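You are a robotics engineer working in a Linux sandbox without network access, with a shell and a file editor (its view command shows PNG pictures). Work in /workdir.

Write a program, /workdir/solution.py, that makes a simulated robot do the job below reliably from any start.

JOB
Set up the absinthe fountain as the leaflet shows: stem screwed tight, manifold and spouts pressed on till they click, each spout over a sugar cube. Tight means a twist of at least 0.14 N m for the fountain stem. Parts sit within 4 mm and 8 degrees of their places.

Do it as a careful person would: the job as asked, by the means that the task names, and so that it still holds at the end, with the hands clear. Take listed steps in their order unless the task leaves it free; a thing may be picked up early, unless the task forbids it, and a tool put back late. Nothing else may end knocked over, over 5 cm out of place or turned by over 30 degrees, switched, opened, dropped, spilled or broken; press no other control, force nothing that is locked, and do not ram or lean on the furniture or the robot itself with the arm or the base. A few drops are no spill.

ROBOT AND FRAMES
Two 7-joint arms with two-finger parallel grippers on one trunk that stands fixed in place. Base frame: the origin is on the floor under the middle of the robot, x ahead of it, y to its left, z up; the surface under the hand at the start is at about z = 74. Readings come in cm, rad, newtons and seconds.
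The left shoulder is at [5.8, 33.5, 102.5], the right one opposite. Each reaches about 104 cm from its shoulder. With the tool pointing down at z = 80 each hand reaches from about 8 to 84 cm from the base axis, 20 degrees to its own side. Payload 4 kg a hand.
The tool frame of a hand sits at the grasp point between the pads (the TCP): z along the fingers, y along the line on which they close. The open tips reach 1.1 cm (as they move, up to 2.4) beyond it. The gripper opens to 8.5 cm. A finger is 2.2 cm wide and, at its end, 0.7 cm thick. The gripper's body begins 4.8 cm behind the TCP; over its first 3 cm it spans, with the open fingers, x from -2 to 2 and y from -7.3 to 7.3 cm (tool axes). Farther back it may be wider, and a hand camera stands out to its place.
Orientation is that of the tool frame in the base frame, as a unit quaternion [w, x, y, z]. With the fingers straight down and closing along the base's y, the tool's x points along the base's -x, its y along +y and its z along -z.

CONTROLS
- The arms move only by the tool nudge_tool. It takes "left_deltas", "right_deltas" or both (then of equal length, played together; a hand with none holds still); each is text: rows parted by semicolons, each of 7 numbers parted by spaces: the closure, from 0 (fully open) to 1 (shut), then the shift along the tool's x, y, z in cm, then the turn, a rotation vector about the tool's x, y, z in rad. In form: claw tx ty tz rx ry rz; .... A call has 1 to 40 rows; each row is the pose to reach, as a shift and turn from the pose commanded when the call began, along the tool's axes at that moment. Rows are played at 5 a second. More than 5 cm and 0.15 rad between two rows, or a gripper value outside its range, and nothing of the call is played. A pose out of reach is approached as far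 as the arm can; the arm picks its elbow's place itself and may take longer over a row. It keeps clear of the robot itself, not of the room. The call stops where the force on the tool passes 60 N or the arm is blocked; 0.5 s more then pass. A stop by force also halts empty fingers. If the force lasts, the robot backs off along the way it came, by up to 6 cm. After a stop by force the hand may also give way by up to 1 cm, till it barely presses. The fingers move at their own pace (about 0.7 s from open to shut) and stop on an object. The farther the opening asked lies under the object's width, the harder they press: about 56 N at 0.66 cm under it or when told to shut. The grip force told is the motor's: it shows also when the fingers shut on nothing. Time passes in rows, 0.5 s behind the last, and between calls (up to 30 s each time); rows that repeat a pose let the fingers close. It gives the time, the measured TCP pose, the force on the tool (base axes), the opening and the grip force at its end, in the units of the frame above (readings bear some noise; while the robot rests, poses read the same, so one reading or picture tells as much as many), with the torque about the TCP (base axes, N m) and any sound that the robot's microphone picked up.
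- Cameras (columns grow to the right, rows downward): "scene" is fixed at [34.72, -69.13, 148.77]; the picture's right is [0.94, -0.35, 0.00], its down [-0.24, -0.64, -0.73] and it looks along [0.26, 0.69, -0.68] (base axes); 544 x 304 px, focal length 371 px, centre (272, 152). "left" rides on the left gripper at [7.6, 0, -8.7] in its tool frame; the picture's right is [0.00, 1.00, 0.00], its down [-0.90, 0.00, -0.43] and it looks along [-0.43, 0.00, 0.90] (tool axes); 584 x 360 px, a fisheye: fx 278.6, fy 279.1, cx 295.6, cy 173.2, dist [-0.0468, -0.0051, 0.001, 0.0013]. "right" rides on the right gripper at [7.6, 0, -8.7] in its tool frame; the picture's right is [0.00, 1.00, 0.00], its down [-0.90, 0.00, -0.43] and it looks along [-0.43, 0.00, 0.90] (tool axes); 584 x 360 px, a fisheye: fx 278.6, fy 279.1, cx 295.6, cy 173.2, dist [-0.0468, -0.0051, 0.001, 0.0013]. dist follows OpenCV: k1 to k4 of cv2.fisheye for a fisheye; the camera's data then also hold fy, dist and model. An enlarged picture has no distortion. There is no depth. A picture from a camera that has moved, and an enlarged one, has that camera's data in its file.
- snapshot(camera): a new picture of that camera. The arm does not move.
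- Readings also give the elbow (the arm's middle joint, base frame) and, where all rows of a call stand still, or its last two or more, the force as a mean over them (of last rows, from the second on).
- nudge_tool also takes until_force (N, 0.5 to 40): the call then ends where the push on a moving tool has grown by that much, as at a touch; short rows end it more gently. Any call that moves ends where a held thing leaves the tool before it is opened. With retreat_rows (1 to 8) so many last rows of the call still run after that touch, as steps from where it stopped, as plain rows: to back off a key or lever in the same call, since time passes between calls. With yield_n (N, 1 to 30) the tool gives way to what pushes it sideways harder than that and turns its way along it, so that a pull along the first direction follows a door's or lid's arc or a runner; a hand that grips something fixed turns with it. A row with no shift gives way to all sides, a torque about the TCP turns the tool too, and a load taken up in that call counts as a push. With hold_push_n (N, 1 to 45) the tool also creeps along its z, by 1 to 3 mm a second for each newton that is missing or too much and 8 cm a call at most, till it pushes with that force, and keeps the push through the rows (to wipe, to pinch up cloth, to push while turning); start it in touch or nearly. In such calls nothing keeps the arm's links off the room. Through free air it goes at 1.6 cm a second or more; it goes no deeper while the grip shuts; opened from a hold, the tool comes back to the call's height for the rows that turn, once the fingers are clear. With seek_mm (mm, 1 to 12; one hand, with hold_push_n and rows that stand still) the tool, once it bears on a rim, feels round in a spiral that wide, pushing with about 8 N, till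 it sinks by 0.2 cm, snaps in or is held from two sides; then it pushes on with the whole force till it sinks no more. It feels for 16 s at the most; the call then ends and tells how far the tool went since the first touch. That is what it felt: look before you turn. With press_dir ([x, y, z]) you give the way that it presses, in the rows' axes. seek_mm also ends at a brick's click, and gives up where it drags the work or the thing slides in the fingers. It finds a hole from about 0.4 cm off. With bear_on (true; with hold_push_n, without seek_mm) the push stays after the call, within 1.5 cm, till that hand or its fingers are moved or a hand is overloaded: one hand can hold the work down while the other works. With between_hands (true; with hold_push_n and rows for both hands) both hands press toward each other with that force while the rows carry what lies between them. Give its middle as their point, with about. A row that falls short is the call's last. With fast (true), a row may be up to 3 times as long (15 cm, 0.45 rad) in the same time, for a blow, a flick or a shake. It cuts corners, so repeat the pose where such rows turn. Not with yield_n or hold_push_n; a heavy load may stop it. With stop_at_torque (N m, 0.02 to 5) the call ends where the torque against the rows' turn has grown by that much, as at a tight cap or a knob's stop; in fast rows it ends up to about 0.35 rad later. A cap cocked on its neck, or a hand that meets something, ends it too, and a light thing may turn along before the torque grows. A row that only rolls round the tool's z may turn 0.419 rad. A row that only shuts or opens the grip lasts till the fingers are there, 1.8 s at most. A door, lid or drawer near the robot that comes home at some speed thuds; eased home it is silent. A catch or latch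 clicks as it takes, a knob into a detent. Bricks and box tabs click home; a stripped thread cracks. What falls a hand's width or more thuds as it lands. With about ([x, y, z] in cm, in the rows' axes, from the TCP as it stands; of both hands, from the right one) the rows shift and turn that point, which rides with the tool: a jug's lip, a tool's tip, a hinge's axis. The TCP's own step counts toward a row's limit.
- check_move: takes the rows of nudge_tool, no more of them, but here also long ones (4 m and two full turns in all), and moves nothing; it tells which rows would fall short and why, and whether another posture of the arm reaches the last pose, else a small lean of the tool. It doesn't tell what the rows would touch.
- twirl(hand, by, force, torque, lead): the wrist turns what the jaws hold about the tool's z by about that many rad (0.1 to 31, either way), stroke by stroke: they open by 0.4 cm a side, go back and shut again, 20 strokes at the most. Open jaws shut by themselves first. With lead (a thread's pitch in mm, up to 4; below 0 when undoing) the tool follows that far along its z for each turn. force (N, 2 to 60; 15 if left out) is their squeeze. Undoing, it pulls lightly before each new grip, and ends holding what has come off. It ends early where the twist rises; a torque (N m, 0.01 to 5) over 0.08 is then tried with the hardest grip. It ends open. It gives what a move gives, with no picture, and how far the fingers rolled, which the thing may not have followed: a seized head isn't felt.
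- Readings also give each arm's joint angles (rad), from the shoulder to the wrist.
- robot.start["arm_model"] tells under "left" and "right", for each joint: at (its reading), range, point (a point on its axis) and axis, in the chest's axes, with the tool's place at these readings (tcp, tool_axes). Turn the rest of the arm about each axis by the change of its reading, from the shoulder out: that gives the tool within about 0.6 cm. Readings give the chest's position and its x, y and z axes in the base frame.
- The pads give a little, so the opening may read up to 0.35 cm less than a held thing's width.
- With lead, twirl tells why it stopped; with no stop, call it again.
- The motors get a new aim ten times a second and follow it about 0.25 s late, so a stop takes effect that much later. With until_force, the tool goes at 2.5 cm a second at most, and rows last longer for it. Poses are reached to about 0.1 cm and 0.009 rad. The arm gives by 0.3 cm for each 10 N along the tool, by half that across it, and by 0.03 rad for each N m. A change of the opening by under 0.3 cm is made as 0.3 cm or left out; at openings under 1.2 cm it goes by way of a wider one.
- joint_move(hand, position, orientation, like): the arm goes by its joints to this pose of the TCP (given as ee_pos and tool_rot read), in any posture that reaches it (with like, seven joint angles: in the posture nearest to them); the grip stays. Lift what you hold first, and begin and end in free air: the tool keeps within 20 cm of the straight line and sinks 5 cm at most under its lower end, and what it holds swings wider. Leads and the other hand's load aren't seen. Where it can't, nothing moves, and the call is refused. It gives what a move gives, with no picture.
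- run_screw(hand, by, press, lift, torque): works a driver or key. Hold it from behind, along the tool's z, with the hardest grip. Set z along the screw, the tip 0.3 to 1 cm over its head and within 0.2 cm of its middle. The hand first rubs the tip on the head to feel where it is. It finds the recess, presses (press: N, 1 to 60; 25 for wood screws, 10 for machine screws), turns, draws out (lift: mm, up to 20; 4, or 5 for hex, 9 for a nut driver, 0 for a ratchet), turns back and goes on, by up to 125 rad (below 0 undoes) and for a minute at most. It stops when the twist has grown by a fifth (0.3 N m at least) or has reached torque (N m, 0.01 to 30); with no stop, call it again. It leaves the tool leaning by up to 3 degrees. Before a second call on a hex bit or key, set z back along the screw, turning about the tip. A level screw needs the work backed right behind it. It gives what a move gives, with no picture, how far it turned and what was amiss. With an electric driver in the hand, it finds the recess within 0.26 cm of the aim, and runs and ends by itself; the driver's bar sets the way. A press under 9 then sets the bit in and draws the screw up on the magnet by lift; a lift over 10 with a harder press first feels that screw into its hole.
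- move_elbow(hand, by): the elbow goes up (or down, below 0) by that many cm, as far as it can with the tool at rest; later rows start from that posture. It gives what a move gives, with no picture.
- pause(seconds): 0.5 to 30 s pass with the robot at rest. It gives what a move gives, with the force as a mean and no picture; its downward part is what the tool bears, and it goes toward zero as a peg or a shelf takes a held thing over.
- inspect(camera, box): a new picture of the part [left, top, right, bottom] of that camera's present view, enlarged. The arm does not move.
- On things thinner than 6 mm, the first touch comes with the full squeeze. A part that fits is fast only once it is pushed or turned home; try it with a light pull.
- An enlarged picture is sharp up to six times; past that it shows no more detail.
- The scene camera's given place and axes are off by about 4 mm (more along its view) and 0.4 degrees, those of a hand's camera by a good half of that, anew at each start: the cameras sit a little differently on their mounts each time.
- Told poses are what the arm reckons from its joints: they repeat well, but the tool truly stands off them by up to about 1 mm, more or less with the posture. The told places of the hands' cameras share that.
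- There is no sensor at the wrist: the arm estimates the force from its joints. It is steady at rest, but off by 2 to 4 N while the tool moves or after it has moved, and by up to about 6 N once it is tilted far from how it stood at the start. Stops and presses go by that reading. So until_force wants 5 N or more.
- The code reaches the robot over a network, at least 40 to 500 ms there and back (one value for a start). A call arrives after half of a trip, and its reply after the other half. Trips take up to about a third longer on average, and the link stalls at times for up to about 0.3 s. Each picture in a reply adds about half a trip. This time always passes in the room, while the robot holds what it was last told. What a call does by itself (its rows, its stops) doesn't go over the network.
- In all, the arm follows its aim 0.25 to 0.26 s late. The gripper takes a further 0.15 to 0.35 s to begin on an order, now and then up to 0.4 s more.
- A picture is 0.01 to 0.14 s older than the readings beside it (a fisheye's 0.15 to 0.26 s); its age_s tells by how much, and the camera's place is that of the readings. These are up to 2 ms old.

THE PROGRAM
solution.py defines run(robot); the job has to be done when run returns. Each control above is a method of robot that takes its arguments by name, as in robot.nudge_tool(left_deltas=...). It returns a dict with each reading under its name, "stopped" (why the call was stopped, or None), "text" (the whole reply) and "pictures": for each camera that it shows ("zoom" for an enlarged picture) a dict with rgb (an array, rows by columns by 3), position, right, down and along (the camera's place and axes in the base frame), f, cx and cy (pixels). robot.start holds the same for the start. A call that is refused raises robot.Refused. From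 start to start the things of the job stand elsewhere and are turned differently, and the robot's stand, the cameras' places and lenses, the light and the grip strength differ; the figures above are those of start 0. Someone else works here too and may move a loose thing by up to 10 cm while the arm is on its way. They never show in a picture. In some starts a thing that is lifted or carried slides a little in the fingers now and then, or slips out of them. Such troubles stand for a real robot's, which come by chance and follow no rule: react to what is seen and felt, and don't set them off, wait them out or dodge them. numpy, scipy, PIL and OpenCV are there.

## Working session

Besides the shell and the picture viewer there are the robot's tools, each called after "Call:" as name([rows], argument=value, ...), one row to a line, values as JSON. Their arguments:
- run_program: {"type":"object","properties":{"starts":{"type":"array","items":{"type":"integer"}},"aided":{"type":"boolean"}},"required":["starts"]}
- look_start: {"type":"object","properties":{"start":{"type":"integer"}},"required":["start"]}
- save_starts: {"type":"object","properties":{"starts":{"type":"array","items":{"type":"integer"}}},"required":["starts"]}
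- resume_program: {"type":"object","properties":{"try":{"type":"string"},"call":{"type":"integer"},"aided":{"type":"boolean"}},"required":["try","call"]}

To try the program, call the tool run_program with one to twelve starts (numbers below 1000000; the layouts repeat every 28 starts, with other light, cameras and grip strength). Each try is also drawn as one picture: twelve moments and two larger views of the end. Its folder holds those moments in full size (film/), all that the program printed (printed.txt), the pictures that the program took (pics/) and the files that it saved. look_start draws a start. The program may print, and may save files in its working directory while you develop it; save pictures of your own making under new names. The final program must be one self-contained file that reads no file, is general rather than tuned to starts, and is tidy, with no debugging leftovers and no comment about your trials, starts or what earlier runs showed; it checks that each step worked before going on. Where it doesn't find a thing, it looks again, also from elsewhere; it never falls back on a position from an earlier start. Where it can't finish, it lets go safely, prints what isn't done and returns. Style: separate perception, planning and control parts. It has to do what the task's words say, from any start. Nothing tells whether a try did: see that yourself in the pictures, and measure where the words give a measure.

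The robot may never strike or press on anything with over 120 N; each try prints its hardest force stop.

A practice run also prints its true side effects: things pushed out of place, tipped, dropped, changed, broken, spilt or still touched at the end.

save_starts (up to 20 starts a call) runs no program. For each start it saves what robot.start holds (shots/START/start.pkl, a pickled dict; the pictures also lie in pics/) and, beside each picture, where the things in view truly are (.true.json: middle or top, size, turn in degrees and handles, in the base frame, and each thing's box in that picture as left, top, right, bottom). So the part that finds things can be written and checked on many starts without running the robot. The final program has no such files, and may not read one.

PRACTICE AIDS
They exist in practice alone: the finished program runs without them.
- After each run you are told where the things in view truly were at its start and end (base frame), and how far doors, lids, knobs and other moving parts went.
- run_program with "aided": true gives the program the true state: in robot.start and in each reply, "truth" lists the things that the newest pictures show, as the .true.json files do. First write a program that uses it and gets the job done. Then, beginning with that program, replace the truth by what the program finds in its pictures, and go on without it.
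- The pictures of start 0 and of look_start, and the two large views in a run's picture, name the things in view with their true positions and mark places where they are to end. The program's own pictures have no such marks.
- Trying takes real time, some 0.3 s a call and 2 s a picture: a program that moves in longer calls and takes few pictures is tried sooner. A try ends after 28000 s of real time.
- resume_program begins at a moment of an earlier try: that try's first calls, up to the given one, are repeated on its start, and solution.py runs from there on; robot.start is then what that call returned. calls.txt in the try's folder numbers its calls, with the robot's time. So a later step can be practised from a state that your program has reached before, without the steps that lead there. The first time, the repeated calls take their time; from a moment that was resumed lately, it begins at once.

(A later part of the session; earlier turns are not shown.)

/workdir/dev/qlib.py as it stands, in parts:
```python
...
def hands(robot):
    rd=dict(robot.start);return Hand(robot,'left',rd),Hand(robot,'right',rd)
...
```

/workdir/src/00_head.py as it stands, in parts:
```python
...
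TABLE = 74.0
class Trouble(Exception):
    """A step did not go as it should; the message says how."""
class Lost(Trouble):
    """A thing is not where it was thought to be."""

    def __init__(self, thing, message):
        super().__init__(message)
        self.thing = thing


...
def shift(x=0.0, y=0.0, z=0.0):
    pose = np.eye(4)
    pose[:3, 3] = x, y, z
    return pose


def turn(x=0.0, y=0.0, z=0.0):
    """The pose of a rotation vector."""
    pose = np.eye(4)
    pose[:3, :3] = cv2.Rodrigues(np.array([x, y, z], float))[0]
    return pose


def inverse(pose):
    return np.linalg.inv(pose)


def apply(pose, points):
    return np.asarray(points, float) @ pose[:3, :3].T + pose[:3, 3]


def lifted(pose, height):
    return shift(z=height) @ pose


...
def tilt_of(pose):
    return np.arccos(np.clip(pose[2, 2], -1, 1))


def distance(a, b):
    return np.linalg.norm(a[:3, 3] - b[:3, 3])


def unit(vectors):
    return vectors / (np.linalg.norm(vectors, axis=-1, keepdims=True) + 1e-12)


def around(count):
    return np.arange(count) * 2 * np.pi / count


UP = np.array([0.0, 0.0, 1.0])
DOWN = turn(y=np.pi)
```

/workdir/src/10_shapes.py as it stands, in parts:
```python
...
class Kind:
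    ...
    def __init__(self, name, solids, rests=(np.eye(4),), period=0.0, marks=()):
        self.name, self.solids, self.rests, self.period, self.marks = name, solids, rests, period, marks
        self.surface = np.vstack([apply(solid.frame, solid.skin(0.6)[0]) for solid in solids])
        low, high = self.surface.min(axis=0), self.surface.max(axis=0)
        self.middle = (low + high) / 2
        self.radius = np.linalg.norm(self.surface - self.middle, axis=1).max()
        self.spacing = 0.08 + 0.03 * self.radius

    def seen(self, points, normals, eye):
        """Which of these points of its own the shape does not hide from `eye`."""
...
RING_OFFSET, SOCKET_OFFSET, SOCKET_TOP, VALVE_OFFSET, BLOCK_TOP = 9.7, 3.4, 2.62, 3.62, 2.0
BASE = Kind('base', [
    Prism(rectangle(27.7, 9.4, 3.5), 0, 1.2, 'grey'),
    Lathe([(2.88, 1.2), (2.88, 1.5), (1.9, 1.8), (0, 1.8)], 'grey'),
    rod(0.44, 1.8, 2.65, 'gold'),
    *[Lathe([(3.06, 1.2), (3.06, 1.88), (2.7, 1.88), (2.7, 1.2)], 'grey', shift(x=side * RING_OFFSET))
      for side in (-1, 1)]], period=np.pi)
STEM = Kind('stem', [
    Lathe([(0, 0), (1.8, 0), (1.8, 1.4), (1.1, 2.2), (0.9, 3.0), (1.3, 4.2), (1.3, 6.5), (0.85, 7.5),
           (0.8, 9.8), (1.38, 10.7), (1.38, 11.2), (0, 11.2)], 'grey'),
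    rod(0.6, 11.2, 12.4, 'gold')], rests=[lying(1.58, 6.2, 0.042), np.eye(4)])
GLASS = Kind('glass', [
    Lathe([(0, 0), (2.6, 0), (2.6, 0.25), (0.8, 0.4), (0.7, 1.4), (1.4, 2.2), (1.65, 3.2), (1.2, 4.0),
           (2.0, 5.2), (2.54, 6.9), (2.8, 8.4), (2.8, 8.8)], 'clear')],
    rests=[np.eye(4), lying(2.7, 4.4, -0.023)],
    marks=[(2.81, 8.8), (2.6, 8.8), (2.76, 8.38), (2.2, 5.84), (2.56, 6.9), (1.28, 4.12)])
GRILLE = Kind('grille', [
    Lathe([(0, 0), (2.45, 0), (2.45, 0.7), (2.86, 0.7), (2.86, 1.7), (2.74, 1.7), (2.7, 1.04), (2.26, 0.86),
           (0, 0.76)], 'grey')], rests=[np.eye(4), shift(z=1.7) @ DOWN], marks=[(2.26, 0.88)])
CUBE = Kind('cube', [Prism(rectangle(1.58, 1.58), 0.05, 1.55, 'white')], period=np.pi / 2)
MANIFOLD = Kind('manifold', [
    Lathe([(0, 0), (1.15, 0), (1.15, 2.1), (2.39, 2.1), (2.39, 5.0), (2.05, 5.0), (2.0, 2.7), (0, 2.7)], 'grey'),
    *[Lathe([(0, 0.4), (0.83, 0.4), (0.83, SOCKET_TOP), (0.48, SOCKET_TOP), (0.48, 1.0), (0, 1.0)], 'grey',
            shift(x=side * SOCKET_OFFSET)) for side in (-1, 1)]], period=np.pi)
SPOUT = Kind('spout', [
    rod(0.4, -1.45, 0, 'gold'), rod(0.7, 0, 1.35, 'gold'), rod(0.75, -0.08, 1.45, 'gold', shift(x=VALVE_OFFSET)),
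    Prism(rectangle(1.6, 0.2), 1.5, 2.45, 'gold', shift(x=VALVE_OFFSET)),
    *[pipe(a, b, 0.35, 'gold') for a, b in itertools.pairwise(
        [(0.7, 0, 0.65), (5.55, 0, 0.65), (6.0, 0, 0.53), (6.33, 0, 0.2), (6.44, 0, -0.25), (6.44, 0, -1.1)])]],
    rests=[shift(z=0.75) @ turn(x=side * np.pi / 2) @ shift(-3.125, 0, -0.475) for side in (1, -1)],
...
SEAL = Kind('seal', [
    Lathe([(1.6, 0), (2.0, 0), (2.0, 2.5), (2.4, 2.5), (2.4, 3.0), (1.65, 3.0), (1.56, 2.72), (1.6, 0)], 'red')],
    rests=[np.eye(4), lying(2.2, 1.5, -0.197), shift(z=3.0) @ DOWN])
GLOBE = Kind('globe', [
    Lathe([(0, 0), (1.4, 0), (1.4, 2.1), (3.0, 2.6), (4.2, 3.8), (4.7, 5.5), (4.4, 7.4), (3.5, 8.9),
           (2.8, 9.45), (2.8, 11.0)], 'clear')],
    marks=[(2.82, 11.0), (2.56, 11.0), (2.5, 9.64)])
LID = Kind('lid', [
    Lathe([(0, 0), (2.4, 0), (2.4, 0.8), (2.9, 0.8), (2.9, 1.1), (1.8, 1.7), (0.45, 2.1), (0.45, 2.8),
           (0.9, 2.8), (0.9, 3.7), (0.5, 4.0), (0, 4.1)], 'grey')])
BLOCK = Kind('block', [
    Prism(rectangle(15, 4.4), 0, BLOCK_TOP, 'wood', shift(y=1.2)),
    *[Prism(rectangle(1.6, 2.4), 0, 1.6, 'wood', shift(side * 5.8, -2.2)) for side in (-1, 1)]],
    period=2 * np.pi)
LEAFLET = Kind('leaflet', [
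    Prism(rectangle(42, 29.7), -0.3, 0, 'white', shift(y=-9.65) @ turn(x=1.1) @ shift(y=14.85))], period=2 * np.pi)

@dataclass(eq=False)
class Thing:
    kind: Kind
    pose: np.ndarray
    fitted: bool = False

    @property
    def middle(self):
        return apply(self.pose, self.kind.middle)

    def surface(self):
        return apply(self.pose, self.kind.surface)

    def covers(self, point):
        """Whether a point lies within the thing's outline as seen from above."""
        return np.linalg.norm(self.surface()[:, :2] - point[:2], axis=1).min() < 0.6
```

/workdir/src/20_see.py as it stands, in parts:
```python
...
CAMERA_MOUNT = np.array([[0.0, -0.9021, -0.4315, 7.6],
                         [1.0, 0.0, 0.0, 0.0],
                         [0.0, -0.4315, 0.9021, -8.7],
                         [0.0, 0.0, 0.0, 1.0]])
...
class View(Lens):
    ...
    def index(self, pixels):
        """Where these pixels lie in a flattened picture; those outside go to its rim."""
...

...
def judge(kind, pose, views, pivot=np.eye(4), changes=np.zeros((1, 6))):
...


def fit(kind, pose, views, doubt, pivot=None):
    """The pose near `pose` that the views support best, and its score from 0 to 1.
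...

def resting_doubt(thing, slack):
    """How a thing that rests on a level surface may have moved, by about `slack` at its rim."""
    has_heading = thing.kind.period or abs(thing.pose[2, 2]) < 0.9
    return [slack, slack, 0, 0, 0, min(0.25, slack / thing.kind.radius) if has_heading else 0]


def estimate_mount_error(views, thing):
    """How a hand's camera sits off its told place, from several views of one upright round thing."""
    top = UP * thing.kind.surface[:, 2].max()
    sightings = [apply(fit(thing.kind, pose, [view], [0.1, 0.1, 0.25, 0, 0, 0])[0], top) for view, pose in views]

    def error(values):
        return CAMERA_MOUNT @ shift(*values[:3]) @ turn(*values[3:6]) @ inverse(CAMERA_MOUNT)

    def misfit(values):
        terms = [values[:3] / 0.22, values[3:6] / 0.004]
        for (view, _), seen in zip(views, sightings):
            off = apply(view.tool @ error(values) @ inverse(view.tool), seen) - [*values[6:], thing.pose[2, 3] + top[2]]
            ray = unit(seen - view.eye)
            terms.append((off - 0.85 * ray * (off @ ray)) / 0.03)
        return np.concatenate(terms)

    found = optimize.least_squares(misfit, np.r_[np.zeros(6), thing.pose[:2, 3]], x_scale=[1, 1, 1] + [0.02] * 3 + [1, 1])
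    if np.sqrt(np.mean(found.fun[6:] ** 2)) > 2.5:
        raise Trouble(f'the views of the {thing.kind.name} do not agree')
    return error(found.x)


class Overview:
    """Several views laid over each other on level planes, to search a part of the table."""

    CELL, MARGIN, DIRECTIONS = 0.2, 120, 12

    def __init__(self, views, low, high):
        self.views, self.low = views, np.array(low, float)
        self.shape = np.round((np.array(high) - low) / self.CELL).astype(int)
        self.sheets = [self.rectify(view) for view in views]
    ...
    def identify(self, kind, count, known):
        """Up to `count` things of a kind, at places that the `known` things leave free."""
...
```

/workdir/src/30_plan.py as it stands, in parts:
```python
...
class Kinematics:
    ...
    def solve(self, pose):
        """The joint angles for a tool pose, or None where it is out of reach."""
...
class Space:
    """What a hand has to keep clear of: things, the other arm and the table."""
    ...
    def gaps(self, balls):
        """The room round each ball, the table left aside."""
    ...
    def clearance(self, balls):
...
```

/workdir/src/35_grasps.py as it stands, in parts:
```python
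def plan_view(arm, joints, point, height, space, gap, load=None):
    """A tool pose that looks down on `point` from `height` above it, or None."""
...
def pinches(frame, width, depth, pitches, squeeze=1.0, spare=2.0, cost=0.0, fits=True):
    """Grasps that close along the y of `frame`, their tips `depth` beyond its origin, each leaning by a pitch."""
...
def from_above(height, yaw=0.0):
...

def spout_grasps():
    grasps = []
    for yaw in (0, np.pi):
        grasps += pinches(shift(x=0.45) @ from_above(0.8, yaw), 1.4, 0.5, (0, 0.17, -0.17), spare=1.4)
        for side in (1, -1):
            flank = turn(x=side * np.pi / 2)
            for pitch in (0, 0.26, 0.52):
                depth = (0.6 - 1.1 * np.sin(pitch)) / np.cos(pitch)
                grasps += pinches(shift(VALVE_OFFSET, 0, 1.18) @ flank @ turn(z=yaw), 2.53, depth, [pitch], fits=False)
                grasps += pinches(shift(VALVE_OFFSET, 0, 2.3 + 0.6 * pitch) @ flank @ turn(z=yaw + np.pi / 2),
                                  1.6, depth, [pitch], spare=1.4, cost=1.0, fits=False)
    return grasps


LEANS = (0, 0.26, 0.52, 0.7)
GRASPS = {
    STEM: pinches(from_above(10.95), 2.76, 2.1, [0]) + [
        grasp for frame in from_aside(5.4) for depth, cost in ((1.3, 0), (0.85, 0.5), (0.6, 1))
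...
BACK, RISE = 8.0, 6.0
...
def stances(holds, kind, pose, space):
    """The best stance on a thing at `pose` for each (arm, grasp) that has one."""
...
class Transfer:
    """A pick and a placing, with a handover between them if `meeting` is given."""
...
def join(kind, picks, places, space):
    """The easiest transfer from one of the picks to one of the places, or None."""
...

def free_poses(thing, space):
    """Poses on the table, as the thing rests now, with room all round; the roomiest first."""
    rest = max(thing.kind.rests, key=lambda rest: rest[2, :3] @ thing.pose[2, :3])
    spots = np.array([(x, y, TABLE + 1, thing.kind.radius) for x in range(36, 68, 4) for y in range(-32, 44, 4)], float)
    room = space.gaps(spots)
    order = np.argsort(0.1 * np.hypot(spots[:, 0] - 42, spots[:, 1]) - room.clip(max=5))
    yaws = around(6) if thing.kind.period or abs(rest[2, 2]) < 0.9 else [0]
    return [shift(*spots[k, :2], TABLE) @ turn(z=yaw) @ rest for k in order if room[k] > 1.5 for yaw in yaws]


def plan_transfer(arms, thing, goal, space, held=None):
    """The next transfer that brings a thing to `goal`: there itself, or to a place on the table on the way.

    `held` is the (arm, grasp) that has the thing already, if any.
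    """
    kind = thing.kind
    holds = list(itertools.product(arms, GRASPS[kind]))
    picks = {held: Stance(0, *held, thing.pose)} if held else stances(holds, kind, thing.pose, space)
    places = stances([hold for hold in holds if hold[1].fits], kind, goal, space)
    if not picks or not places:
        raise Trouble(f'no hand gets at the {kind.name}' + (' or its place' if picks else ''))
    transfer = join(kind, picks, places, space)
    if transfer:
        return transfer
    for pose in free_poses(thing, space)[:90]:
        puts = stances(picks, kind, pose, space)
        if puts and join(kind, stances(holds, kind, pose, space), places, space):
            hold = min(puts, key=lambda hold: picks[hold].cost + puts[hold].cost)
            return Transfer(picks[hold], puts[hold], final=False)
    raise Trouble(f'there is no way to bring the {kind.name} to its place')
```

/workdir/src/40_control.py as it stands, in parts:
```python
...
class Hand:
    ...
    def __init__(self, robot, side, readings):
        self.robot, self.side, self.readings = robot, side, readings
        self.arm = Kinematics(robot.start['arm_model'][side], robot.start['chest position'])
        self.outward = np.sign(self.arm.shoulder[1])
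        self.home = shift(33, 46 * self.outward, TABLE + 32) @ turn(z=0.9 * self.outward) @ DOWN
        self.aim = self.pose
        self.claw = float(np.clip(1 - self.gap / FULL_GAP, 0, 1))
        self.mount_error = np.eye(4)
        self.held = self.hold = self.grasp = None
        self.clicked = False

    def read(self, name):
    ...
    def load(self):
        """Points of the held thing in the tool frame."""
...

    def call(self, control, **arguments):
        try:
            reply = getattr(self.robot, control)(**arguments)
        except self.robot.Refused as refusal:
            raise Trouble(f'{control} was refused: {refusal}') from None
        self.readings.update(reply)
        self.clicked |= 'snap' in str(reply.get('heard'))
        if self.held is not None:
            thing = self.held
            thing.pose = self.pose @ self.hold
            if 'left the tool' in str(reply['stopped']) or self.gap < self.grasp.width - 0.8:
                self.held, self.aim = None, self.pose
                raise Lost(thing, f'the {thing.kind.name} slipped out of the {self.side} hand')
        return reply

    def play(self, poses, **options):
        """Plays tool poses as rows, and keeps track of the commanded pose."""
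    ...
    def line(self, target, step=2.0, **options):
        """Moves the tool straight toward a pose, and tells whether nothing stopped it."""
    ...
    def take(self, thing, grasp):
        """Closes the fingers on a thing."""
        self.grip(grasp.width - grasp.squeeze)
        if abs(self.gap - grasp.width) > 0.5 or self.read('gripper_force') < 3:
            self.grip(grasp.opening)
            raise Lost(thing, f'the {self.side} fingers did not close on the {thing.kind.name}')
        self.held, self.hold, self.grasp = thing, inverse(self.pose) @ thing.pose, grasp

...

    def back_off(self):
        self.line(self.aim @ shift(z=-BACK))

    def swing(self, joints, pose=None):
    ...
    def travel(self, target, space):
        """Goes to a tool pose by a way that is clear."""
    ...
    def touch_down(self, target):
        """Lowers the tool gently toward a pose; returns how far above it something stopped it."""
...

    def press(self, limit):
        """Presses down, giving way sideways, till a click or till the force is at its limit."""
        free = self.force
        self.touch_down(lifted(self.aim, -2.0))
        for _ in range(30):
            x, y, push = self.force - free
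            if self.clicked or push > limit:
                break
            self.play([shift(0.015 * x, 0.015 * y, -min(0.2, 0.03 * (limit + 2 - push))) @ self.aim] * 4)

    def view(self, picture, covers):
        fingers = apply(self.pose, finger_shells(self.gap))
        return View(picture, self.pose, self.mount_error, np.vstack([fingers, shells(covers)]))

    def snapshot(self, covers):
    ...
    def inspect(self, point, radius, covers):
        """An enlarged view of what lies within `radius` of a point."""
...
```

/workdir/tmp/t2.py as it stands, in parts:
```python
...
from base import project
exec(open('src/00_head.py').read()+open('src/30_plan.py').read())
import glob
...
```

```bash
cd /workdir; python3 - <<'E'
import re
p='src/35_grasps.py';s=open(p).read()
a=s.index('def spout_grasps');b=s.index('LEANS =')
s=s[:a]+'''def spout_grasps():
    """By the head from above, best with the nozzle toward the camera; from the flanks as it lies."""
    grasps = []
    for yaw in (0, np.pi):
        grasps += pinches(shift(x=0.45) @ from_above(0.8, yaw), 1.4, 0.5, (0, 0.17, -0.17), spare=1.4,
                          cost=0.0 if yaw else 2.0)
        for side, pitch in itertools.product((1, -1), LEANS[:3]):
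            flank = turn(x=side * np.pi / 2) @ turn(z=yaw)
            across = flank @ turn(z=np.pi / 2)
            depth = (0.6 - 1.1 * np.sin(pitch)) / np.cos(pitch)
            lead = (across @ turn(y=pitch))[2, 2]
            grasps += pinches(shift(VALVE_OFFSET, 0, 1.18) @ flank, 2.53, depth, [pitch], fits=False)
            grasps += pinches(shift(3.045, 0, 0.1 + lead) @ across, 7.49, depth, [pitch], cost=1.0, fits=False)
    return grasps


'''+s[b:]
open(p,'w').write(s)
E
python3 tmp/pl.py 0,1,2,3,4,5,6,7,8,9,10,11,12,13 2>&1 | sed 's/|gla.*|man/|man/'
```

```text
_start0 [51.2 11.3] -88: ste L2.7x0.1R0.0 |man R0.1>R0.0 |spo L0.1x1.7R1.9 |spo L0.1x2.0R2.4 |sea L0.0>L1.9 |glo R0.8>R0.8 |lid R0.8>R0.8 |
start29 [54.4  6.9] -76: ste L0.2x0.0R0.0 |man R0.0>R0.0 |spo R0.2x2.1L1.7 |spo R1.6x4.5L2.6 |sea L0.0>L1.9 |glo R0.8>R0.8 |lid L0.8>L0.8 |
_start2 [46.9 18.4] 5: ste L0.1x0.0R0.0 |man L0.0>L0.0 |spo L3.9>L2.2 R0.1x2.1L1.7 |spo L0.1x1.7R2.0 |sea L0.0>L1.9 |glo R0.8>R0.8 |lid L0.8>L0.8 |
_start3 [43.7 10.5] -1: ste L0.2x0.0R0.0 |man R1.0>R0.8 |spo L0.0x1.7R1.7 |spo L0.1x1.7R1.9 |sea R0.0>R1.9 |glo R0.0>R0.0 |lid L0.0>L0.0 |
start32 [46.7  2. ] -40: ste L2.0x0.0R0.0 |man L0.1>L0.0 |spo R0.0x2.1L1.6 |spo R0.2x3.8L3.6 |sea R0.0>R1.9 |glo R0.0>R0.0 |lid R0.0>R0.0 |
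_start5 [70.7 15. ] 82: ste R1.6x0.1L0.4 |man L0.8>L0.9 |spo R1.6x2.1L3.3 |spo R1.8>R2.0 R0.1x2.4L3.8 |sea L1.6>L3.6 |glo R1.6>R2.7 |lid L0.8>L1.0 |
start34 [48.9 14.3] 2: ste R0.1x0.0L0.0 |man R0.1>R0.0 |spo L0.3x2.0R2.4 |spo L0.9x1.7R2.0 |sea L0.0>L1.9 |glo R0.8>R0.8 |lid R0.8>R0.8 |
_start7 [57.5 20.8] -179: ste L0.2>L0.1 R0.1x0.0L0.0 |man L0.0>L0.0 |spo R0.0x2.1L2.0 |spo R0.1x2.1L1.6 |sea L0.0>L1.9 |glo R1.6>R1.6 |lid L0.3>L0.0 |
start36 [43.6 13.1] 15: ste R0.0x0.0L0.0 |man L0.0>L0.0 |spo R0.1x2.1L1.7 |spo R0.1x2.1L2.0 |sea L0.0>L1.9 |glo R0.8>R0.8 |lid L0.0>L0.0 |
_start9 [59.9  5.6] -84: ste L0.0x0.0R0.0 |man L0.1>L0.1 |spo R0.2x2.1L1.8 |spo R0.1x2.1L1.9 |sea L0.1>L1.9 |glo L0.0>L0.8 |lid R0.8>R0.8 |
start38 [54.4 24.6] -8: ste R1.3x0.1L0.0 |man L0.0>L0.0 |spo L1.7>L2.0 R0.1x2.1L1.6 |spo R0.0x3.8L3.6 |sea R0.8>R3.7 |glo R1.6>R1.6 |lid L0.8>L0.8 |
start11 [60.  5.] -90: ste L0.1x0.0R0.0 |man R0.9>R0.9 |spo R1.7x1.1L1.8 |spo R3.1x1.1L1.9 |sea R0.0>R2.6 |glo R0.8>R0.8 |lid R0.8>R0.8 |
start40 [54.8  2.6] -90: ste L0.1x0.0R0.0 |man L0.0>L0.0 |spo L3.3x0.8R1.9 |spo L0.1x1.7R1.7 |sea R0.0>R1.9 |glo R0.8>R0.8 |lid L0.8>L0.8 |
start13 [61.  10.2] 168: ste R1.9x0.0L0.0 |man L0.1>L0.1 |spo L0.1x3.0R2.3 |spo R0.8x1.5L1.6 |sea L0.8>L1.9 |glo R0.8>R1.3 |lid L0.8>L0.8 |
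```

```bash
cd /workdir; python3 - <<'E'
p='src/10_shapes.py';s=open(p).read()
a=s.index('@dataclass(eq=False)\nclass Thing')
s=s[:a]+'''@dataclass(eq=False)
class Thing:
    """One thing in the room; it is `fitted` as part of the fountain and `missed` if not seen where it should be."""
    kind: Kind
    pose: np.ndarray
    fitted: bool = False
    missed: bool = False

    @property
    def middle(self):
        return apply(self.pose, self.kind.middle)

    @property
    def top(self):
        return np.array([*self.middle[:2], self.surface()[:, 2].max() - 0.8])

    def surface(self):
        return apply(self.pose, self.kind.surface)

    def covers(self, point):
        """Whether a point lies within the thing's outline as seen from above."""
        return np.linalg.norm(self.surface()[:, :2] - point[:2], axis=1).min() < 0.6

'''
s=s.replace("""        self.spacing = 0.08 + 0.03 * self.radius
""","""        self.spacing = 0.08 + 0.03 * self.radius
        self.least_score = 0.42 if solids[0].colour == 'grey' else 0.33
""")
open(p,'w').write(s)

p='src/20_see.py';s=open(p).read()
s=s.replace('''def resting_doubt(''','''def fit_sparingly(kind, pose, views, usual, unusual, pivot):
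    """The fit within the usual doubt, unless the one within the unusual doubt is clearly better."""
    plain, plain_score = fit(kind, pose, views, usual, pivot)
    odd, odd_score = fit(kind, pose, views, unusual, pivot)
    return (odd, odd_score) if odd_score > plain_score + 0.03 else (plain, plain_score)


def resting_doubt(''')
open(p,'w').write(s)

p='src/00_head.py';s=open(p).read()
s=s.replace('''    """A thing is not where it was thought to be."""

    def __init__(self, thing, message):
        super().__init__(message)
        self.thing = thing
''','''    """A thing is not where it was thought to be; it is marked to be looked for."""

    def __init__(self, thing, message):
        super().__init__(message)
        thing.missed = True
''')
open(p,'w').write(s)

p='src/35_grasps.py';s=open(p).read()
a=s.index('def free_poses');b=s.index('def plan_transfer')
s=s[:a]+'''def free_poses(kind, rest, space):
    """Poses in which a thing rests on the table with room all round; the handiest first."""
    spots = np.array([(x, y, TABLE + 1, kind.radius) for x in range(36, 68, 4) for y in range(-32, 44, 4)], float)
    room = space.gaps(spots)
    order = np.argsort(0.1 * np.hypot(spots[:, 0] - 42, spots[:, 1]) - room.clip(max=5))
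    yaws = around(6) if kind.period or abs(rest[2, 2]) < 0.9 else [0]
    return [shift(*spots[k, :2], TABLE) @ turn(z=yaw) @ rest for k in order if room[k] > 1.5 for yaw in yaws][:90]


def plan_setting_aside(arm, grasp, kind, space):
    """A stance in which an arm can put what it holds on the table."""
    for rest in [*kind.rests, shift(z=-kind.surface[:, 2].min())]:
        for pose in free_poses(kind, rest, space)[:30]:
            for stance in stances([(arm, grasp)], kind, pose, space).values():
                return stance
    raise Trouble(f'there is no room to put the {kind.name} down')


'''+s[b:]
s=s.replace('''    for pose in free_poses(thing, space)[:90]:
        puts = stances(picks, kind, pose, space)
        if puts and join(kind, stances(holds, kind, pose, space), places, space):
            hold = min(puts, key=lambda hold: picks[hold].cost + puts[hold].cost)
            return Transfer(picks[hold], puts[hold], final=False)
''','''    for rest in sorted(kind.rests, key=lambda rest: -rest[2, :3] @ thing.pose[2, :3]):
        for pose in free_poses(kind, rest, space):
            puts = stances(picks, kind, pose, space)
            if puts and join(kind, stances(holds, kind, pose, space), places, space):
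                hold = min(puts, key=lambda hold: picks[hold].cost + puts[hold].cost)
                return Transfer(picks[hold], puts[hold], final=False)
''')
open(p,'w').write(s)

p='src/40_control.py';s=open(p).read()
s=s.replace('''            if 'left the tool' in str(reply['stopped']) or self.gap < self.grasp.width - 0.8:
''','''            if 'left the tool' in str(reply['stopped']) or not self.feels(self.grasp):
''')
s=s.replace('''    def call(self, control''','''    def feels(self, grasp):
        """Whether the fingers are closed on something as wide as the grasp expects."""
        return abs(self.gap - grasp.width) < 0.55 and self.read('gripper_force') > 1.5

    def call(self, control''')
s=s.replace("""        if abs(self.gap - grasp.width) > 0.5 or self.read('gripper_force') < 3:
""","""        if not self.feels(grasp):
""")
a=s.index('    def press(self');b=s.index('    def view(self')
s=s[:a]+'''    def press(self, limit):
        """Presses down, giving way sideways, till a click or till the force is at its limit."""
        free = self.force
        self.touch_down(lifted(self.aim, -2.0))
        for _ in range(16):
            x, y, push = self.force - free
            if self.clicked or push > limit:
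                break
            self.play([shift(0.015 * x, 0.015 * y, -min(0.4, 0.03 * (limit + 4 - push))) @ self.aim] * 3)

'''+s[b:]
s=s.replace('''    def back_off(self):
        self.line(self.aim @ shift(z=-BACK))
''','''    def withdraw(self, target):
        """Moves out to a pose; fingers that come off something can end the first try early."""
        if not self.line(target):
            self.line(target)

    def back_off(self):
        self.withdraw(self.aim @ shift(z=-BACK))
''')
open(p,'w').write(s)
E
cat > src/45_place.py <<'E'
# ------------------------------------------------- looking round the workplace

STOCK = {LEAFLET: 1, BASE: 1, BLOCK: 1, SEAL: 1, SPOUT: 2, GLOBE: 1, GLASS: 2, STEM: 1, MANIFOLD: 1,
         GRILLE: 2, LID: 1, CUBE: 2}
TABLE_LOW, TABLE_HIGH = np.array([26.0, -50.0]), np.array([102.0, 72.0])
SURVEYS = [[(x, y) for y, way in ((48, 1), (21, -1), (-33, 1), (-6, -1)) for x in (44, 62, 79)[::way]],
           [(x, y) for y, way in ((58, 1), (34, -1), (10, 1), (-40, 1), (-16, -1)) for x in (38, 54, 72)[::way]]]


class Workplace:
    """The things on the table as far as they are known, and the looking that keeps this true."""

    def __init__(self, hands):
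        self.hands, self.things = hands, []

    def other(self, hand):
        return self.hands[hand is self.hands[0]]

    def nearest_hands(self, point):
        return sorted(self.hands, key=lambda hand: np.linalg.norm(point - hand.arm.shoulder))

    def loose(self, kind):
        return [thing for thing in self.things if thing.kind is kind and not thing.fitted]

    def space(self, hand=None, without=None):
        """What is in a hand's way; till the leaflet is found, that is all up to its height."""
        apart = [without] + [each.held for each in self.hands]
        return Space([thing for thing in self.things if thing not in apart], hand and self.other(hand).balls(),
                     TABLE if self.loose(LEAFLET) else TABLE + 25)

    def park(self, hand):
        if distance(hand.pose, hand.home) > 1:
            hand.travel(hand.home, self.space(hand))

    def go(self, hand, tool):
        self.park(self.other(hand))
        hand.travel(tool, self.space(hand))

    def covers(self, hand, point, thing=None):
        """Balls round what the hands put between a camera and a point, but for the thing looked at."""
        eye = apply(hand.pose, CAMERA_MOUNT[:3, 3])
        other = self.other(hand)
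        balls = other.arm.balls(other.joints, other.gap)
        if hand.held not in (None, thing):
            points = hand.held.surface()[::3]
            balls = np.vstack([balls, np.c_[points, np.full(len(points), 0.7)]])
        return balls[np.linalg.norm(balls[:, :3] - eye, axis=1) < np.linalg.norm(point - eye) + 0.5]

    def look_down(self, hand, point, height):
        """Takes a hand to where it looks down on a point, and tells whether there is such a place."""
        tool = plan_view(hand.arm, hand.joints, point, height, self.space(), hand.gap, hand.load())
        if tool is not None:
            self.go(hand, tool)
        return tool is not None

    def overview(self, points, low=TABLE_LOW, high=TABLE_HIGH):
        """Views from above on some points of the table, put together."""
        views = []
        for point in np.c_[points, np.full(len(points), TABLE)]:
            for height, hand in itertools.product((29.5, 37), self.nearest_hands(point)):
                if self.look_down(hand, point, height):
                    views.append(hand.snapshot(self.covers(hand, point)))
                    break
        if not views:
            raise Trouble('no hand gets a view of the table')
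        return Overview(views, np.maximum(low, TABLE_LOW), np.minimum(high, TABLE_HIGH))

    def overviews(self, near):
        """Ever more overviews: round a point if one is given, then of the whole table."""
        for angles in () if near is None else (around(4), around(4) + np.pi / 4):
            points = near[:2] + 10 * np.c_[np.cos(angles), np.sin(angles)]
            yield self.overview(points.clip((38, -42), (82, 62)), near[:2] - 22, near[:2] + 22)
        for points in SURVEYS:
            yield self.overview(points)

    def missing(self):
        counts = {kind: count - sum(thing.kind is kind for thing in self.things) for kind, count in STOCK.items()}
        return {kind: count for kind, count in counts.items() if count}

    def take_stock(self, near=None):
        """Looks till all things are found, or till there is nowhere else to look from."""
        for overview in self.overviews(near):
            for kind, count in self.missing().items():
                self.things += overview.identify(kind, count, self.things)
            if not self.missing():
                break

    def close_up(self, hand, thing, point, radius=None):
        return hand.inspect(point, radius or thing.kind.radius + 1.5, self.covers(hand, point, thing))

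    def sight(self, hand, thing, doubt, point=None, radius=None):
        """Measures a thing's pose in an enlarged view of it, or of its part round `point`."""
        point = thing.middle if point is None else point
        pose, score = fit(thing.kind, thing.pose, [self.close_up(hand, thing, point, radius)], doubt, shift(*point))
        if score < thing.kind.least_score:
            raise Lost(thing, f'the {thing.kind.name} is not where it was')
        return pose

    def sight_between_fingers(self, hand, thing):
        """Corrects the pose of a resting thing that the fingers stand round."""
        view = self.close_up(hand, thing, thing.middle)
        pose, score = fit(thing.kind, thing.pose, [view], resting_doubt(thing, 0.14))
        if score > judge(thing.kind, thing.pose, [view])[0]:
            thing.pose = pose

    def sight_held(self, hand):
        """Measures how the held thing sits between the fingers."""
        thing = hand.held
        view, spin = self.close_up(hand, thing, thing.middle), 0.015 * bool(thing.kind.period)
        pose, score = fit_sparingly(thing.kind, thing.pose, [view], [0.1, 0.05, 0, 0, 0, spin],
                                    [0.2, 0.04, 0.18, 0.012, 0.06, spin], hand.pose @ shift(z=1.5))
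        if score > judge(thing.kind, thing.pose, [view])[0] + 0.01:
            thing.pose, hand.hold = pose, inverse(hand.pose) @ pose

    def viewpoints(self, thing):
        """Hands that look at a thing: first from where they are, then from other places."""
        yield from [hand for hand in self.hands if np.linalg.norm(hand.pose[:3, 3] - thing.top) < 14]
        for height, hand in itertools.product((9, 16), self.nearest_hands(thing.top)):
            if self.look_down(hand, thing.top, height):
                yield hand

    def sightings(self, thing):
        """The poses in which a fitted thing shows from one viewpoint after another."""
        spin = 0.04 * bool(thing.kind.period)
        for hand in itertools.islice(self.viewpoints(thing), 3):
            view = self.close_up(hand, thing, thing.top)
            pose, score = fit_sparingly(thing.kind, thing.pose, [view], [0.25, 0.25, 0, 0, 0, spin],
                                        [0.3, 0.3, 0.35, 0.05, 0.05, spin], shift(*thing.top))
            if score > thing.kind.least_score:
                yield pose

    def calibrate(self, hand, thing):
        """Finds how a hand's camera sits on its mount, by looking at one upright round thing from all round."""
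        x, y, _ = thing.top - hand.arm.shoulder
        hand.mount_error, views = np.eye(4), []
        self.park(self.other(hand))
        for k, (back, aside) in enumerate([(9, 0), (23, 7), (9, 0), (23, -7)] * 2):
            for more in (0, 4, 8):
                yaw = np.arctan2(y, x) + hand.outward * (0.4 + k * np.pi / 4)
                tool = shift(*thing.top) @ turn(z=yaw) @ DOWN @ shift(0, aside, -back - more)
                posture = hand.arm.solve(tool)
                if posture is not None and self.space(hand).clearance(hand.arm.balls(posture, hand.gap)) > 2:
                    self.go(hand, tool)
                    views.append(self.close_up(hand, thing, thing.middle))
                    break
        hand.mount_error = estimate_mount_error(views, thing)
        hand.calibrated = True

    def landmarks(self, hand):
        """Upright round things to calibrate on, the handiest first."""
        things = [thing for kind in (GRILLE, SEAL, LID, MANIFOLD) for thing in self.loose(kind)]
        return sorted([thing for thing in things if tilt_of(thing.pose) < 0.1],
                      key=lambda thing: abs(np.hypot(*(thing.middle - hand.arm.shoulder)[:2]) - 48))


E
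python3 - <<'E'
p='/workdir/src/20_see.py';s=open(p).read()
a=s.index('def estimate_mount_error');b=s.index('class Overview')
s=s[:a]+'''def estimate_mount_error(views, thing):
    """How a hand's camera sits off its told place, from several views of one upright round thing."""
    kind, top = thing.kind, UP * thing.kind.surface[:, 2].max()
    sightings = []
    for view in views:
        pose, score = fit(kind, thing.pose, [view], resting_doubt(thing, 0.4))
        if score > kind.least_score:
            sightings.append((view, apply(fit(kind, pose, [view], [0.1, 0.1, 0.25, 0, 0, 0])[0], top)))
    if len(sightings) < 5:
        raise Lost(thing, f'there are too few good views of the {kind.name}')

    def error(values):
        return CAMERA_MOUNT @ shift(*values[:3]) @ turn(*values[3:6]) @ inverse(CAMERA_MOUNT)

    def misfit(values):
        terms = [values[:3] / 0.22, values[3:6] / 0.004]
        for view, seen in sightings:
            off = apply(view.tool @ error(values) @ inverse(view.tool), seen) - [*values[6:], TABLE + top[2]]
            ray = unit(seen - view.eye)
            terms.append((off - 0.85 * ray * (off @ ray)) / 0.03)
        return np.concatenate(terms)

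    found = optimize.least_squares(misfit, np.r_[np.zeros(6), thing.pose[:2, 3]],
                                   x_scale=[1, 1, 1, 0.02, 0.02, 0.02, 1, 1])
    if np.sqrt(np.mean(found.fun[6:] ** 2)) > 2.5:
        raise Lost(thing, f'the views of the {kind.name} do not agree')
    return error(found.x)


'''+s[b:]
open(p,'w').write(s)
p='/workdir/src/40_control.py';s=open(p).read()
s=s.replace("        self.mount_error = np.eye(4)\n","        self.mount_error, self.calibrated = np.eye(4), False\n")
open(p,'w').write(s)
E
```

```text
(no output)
```

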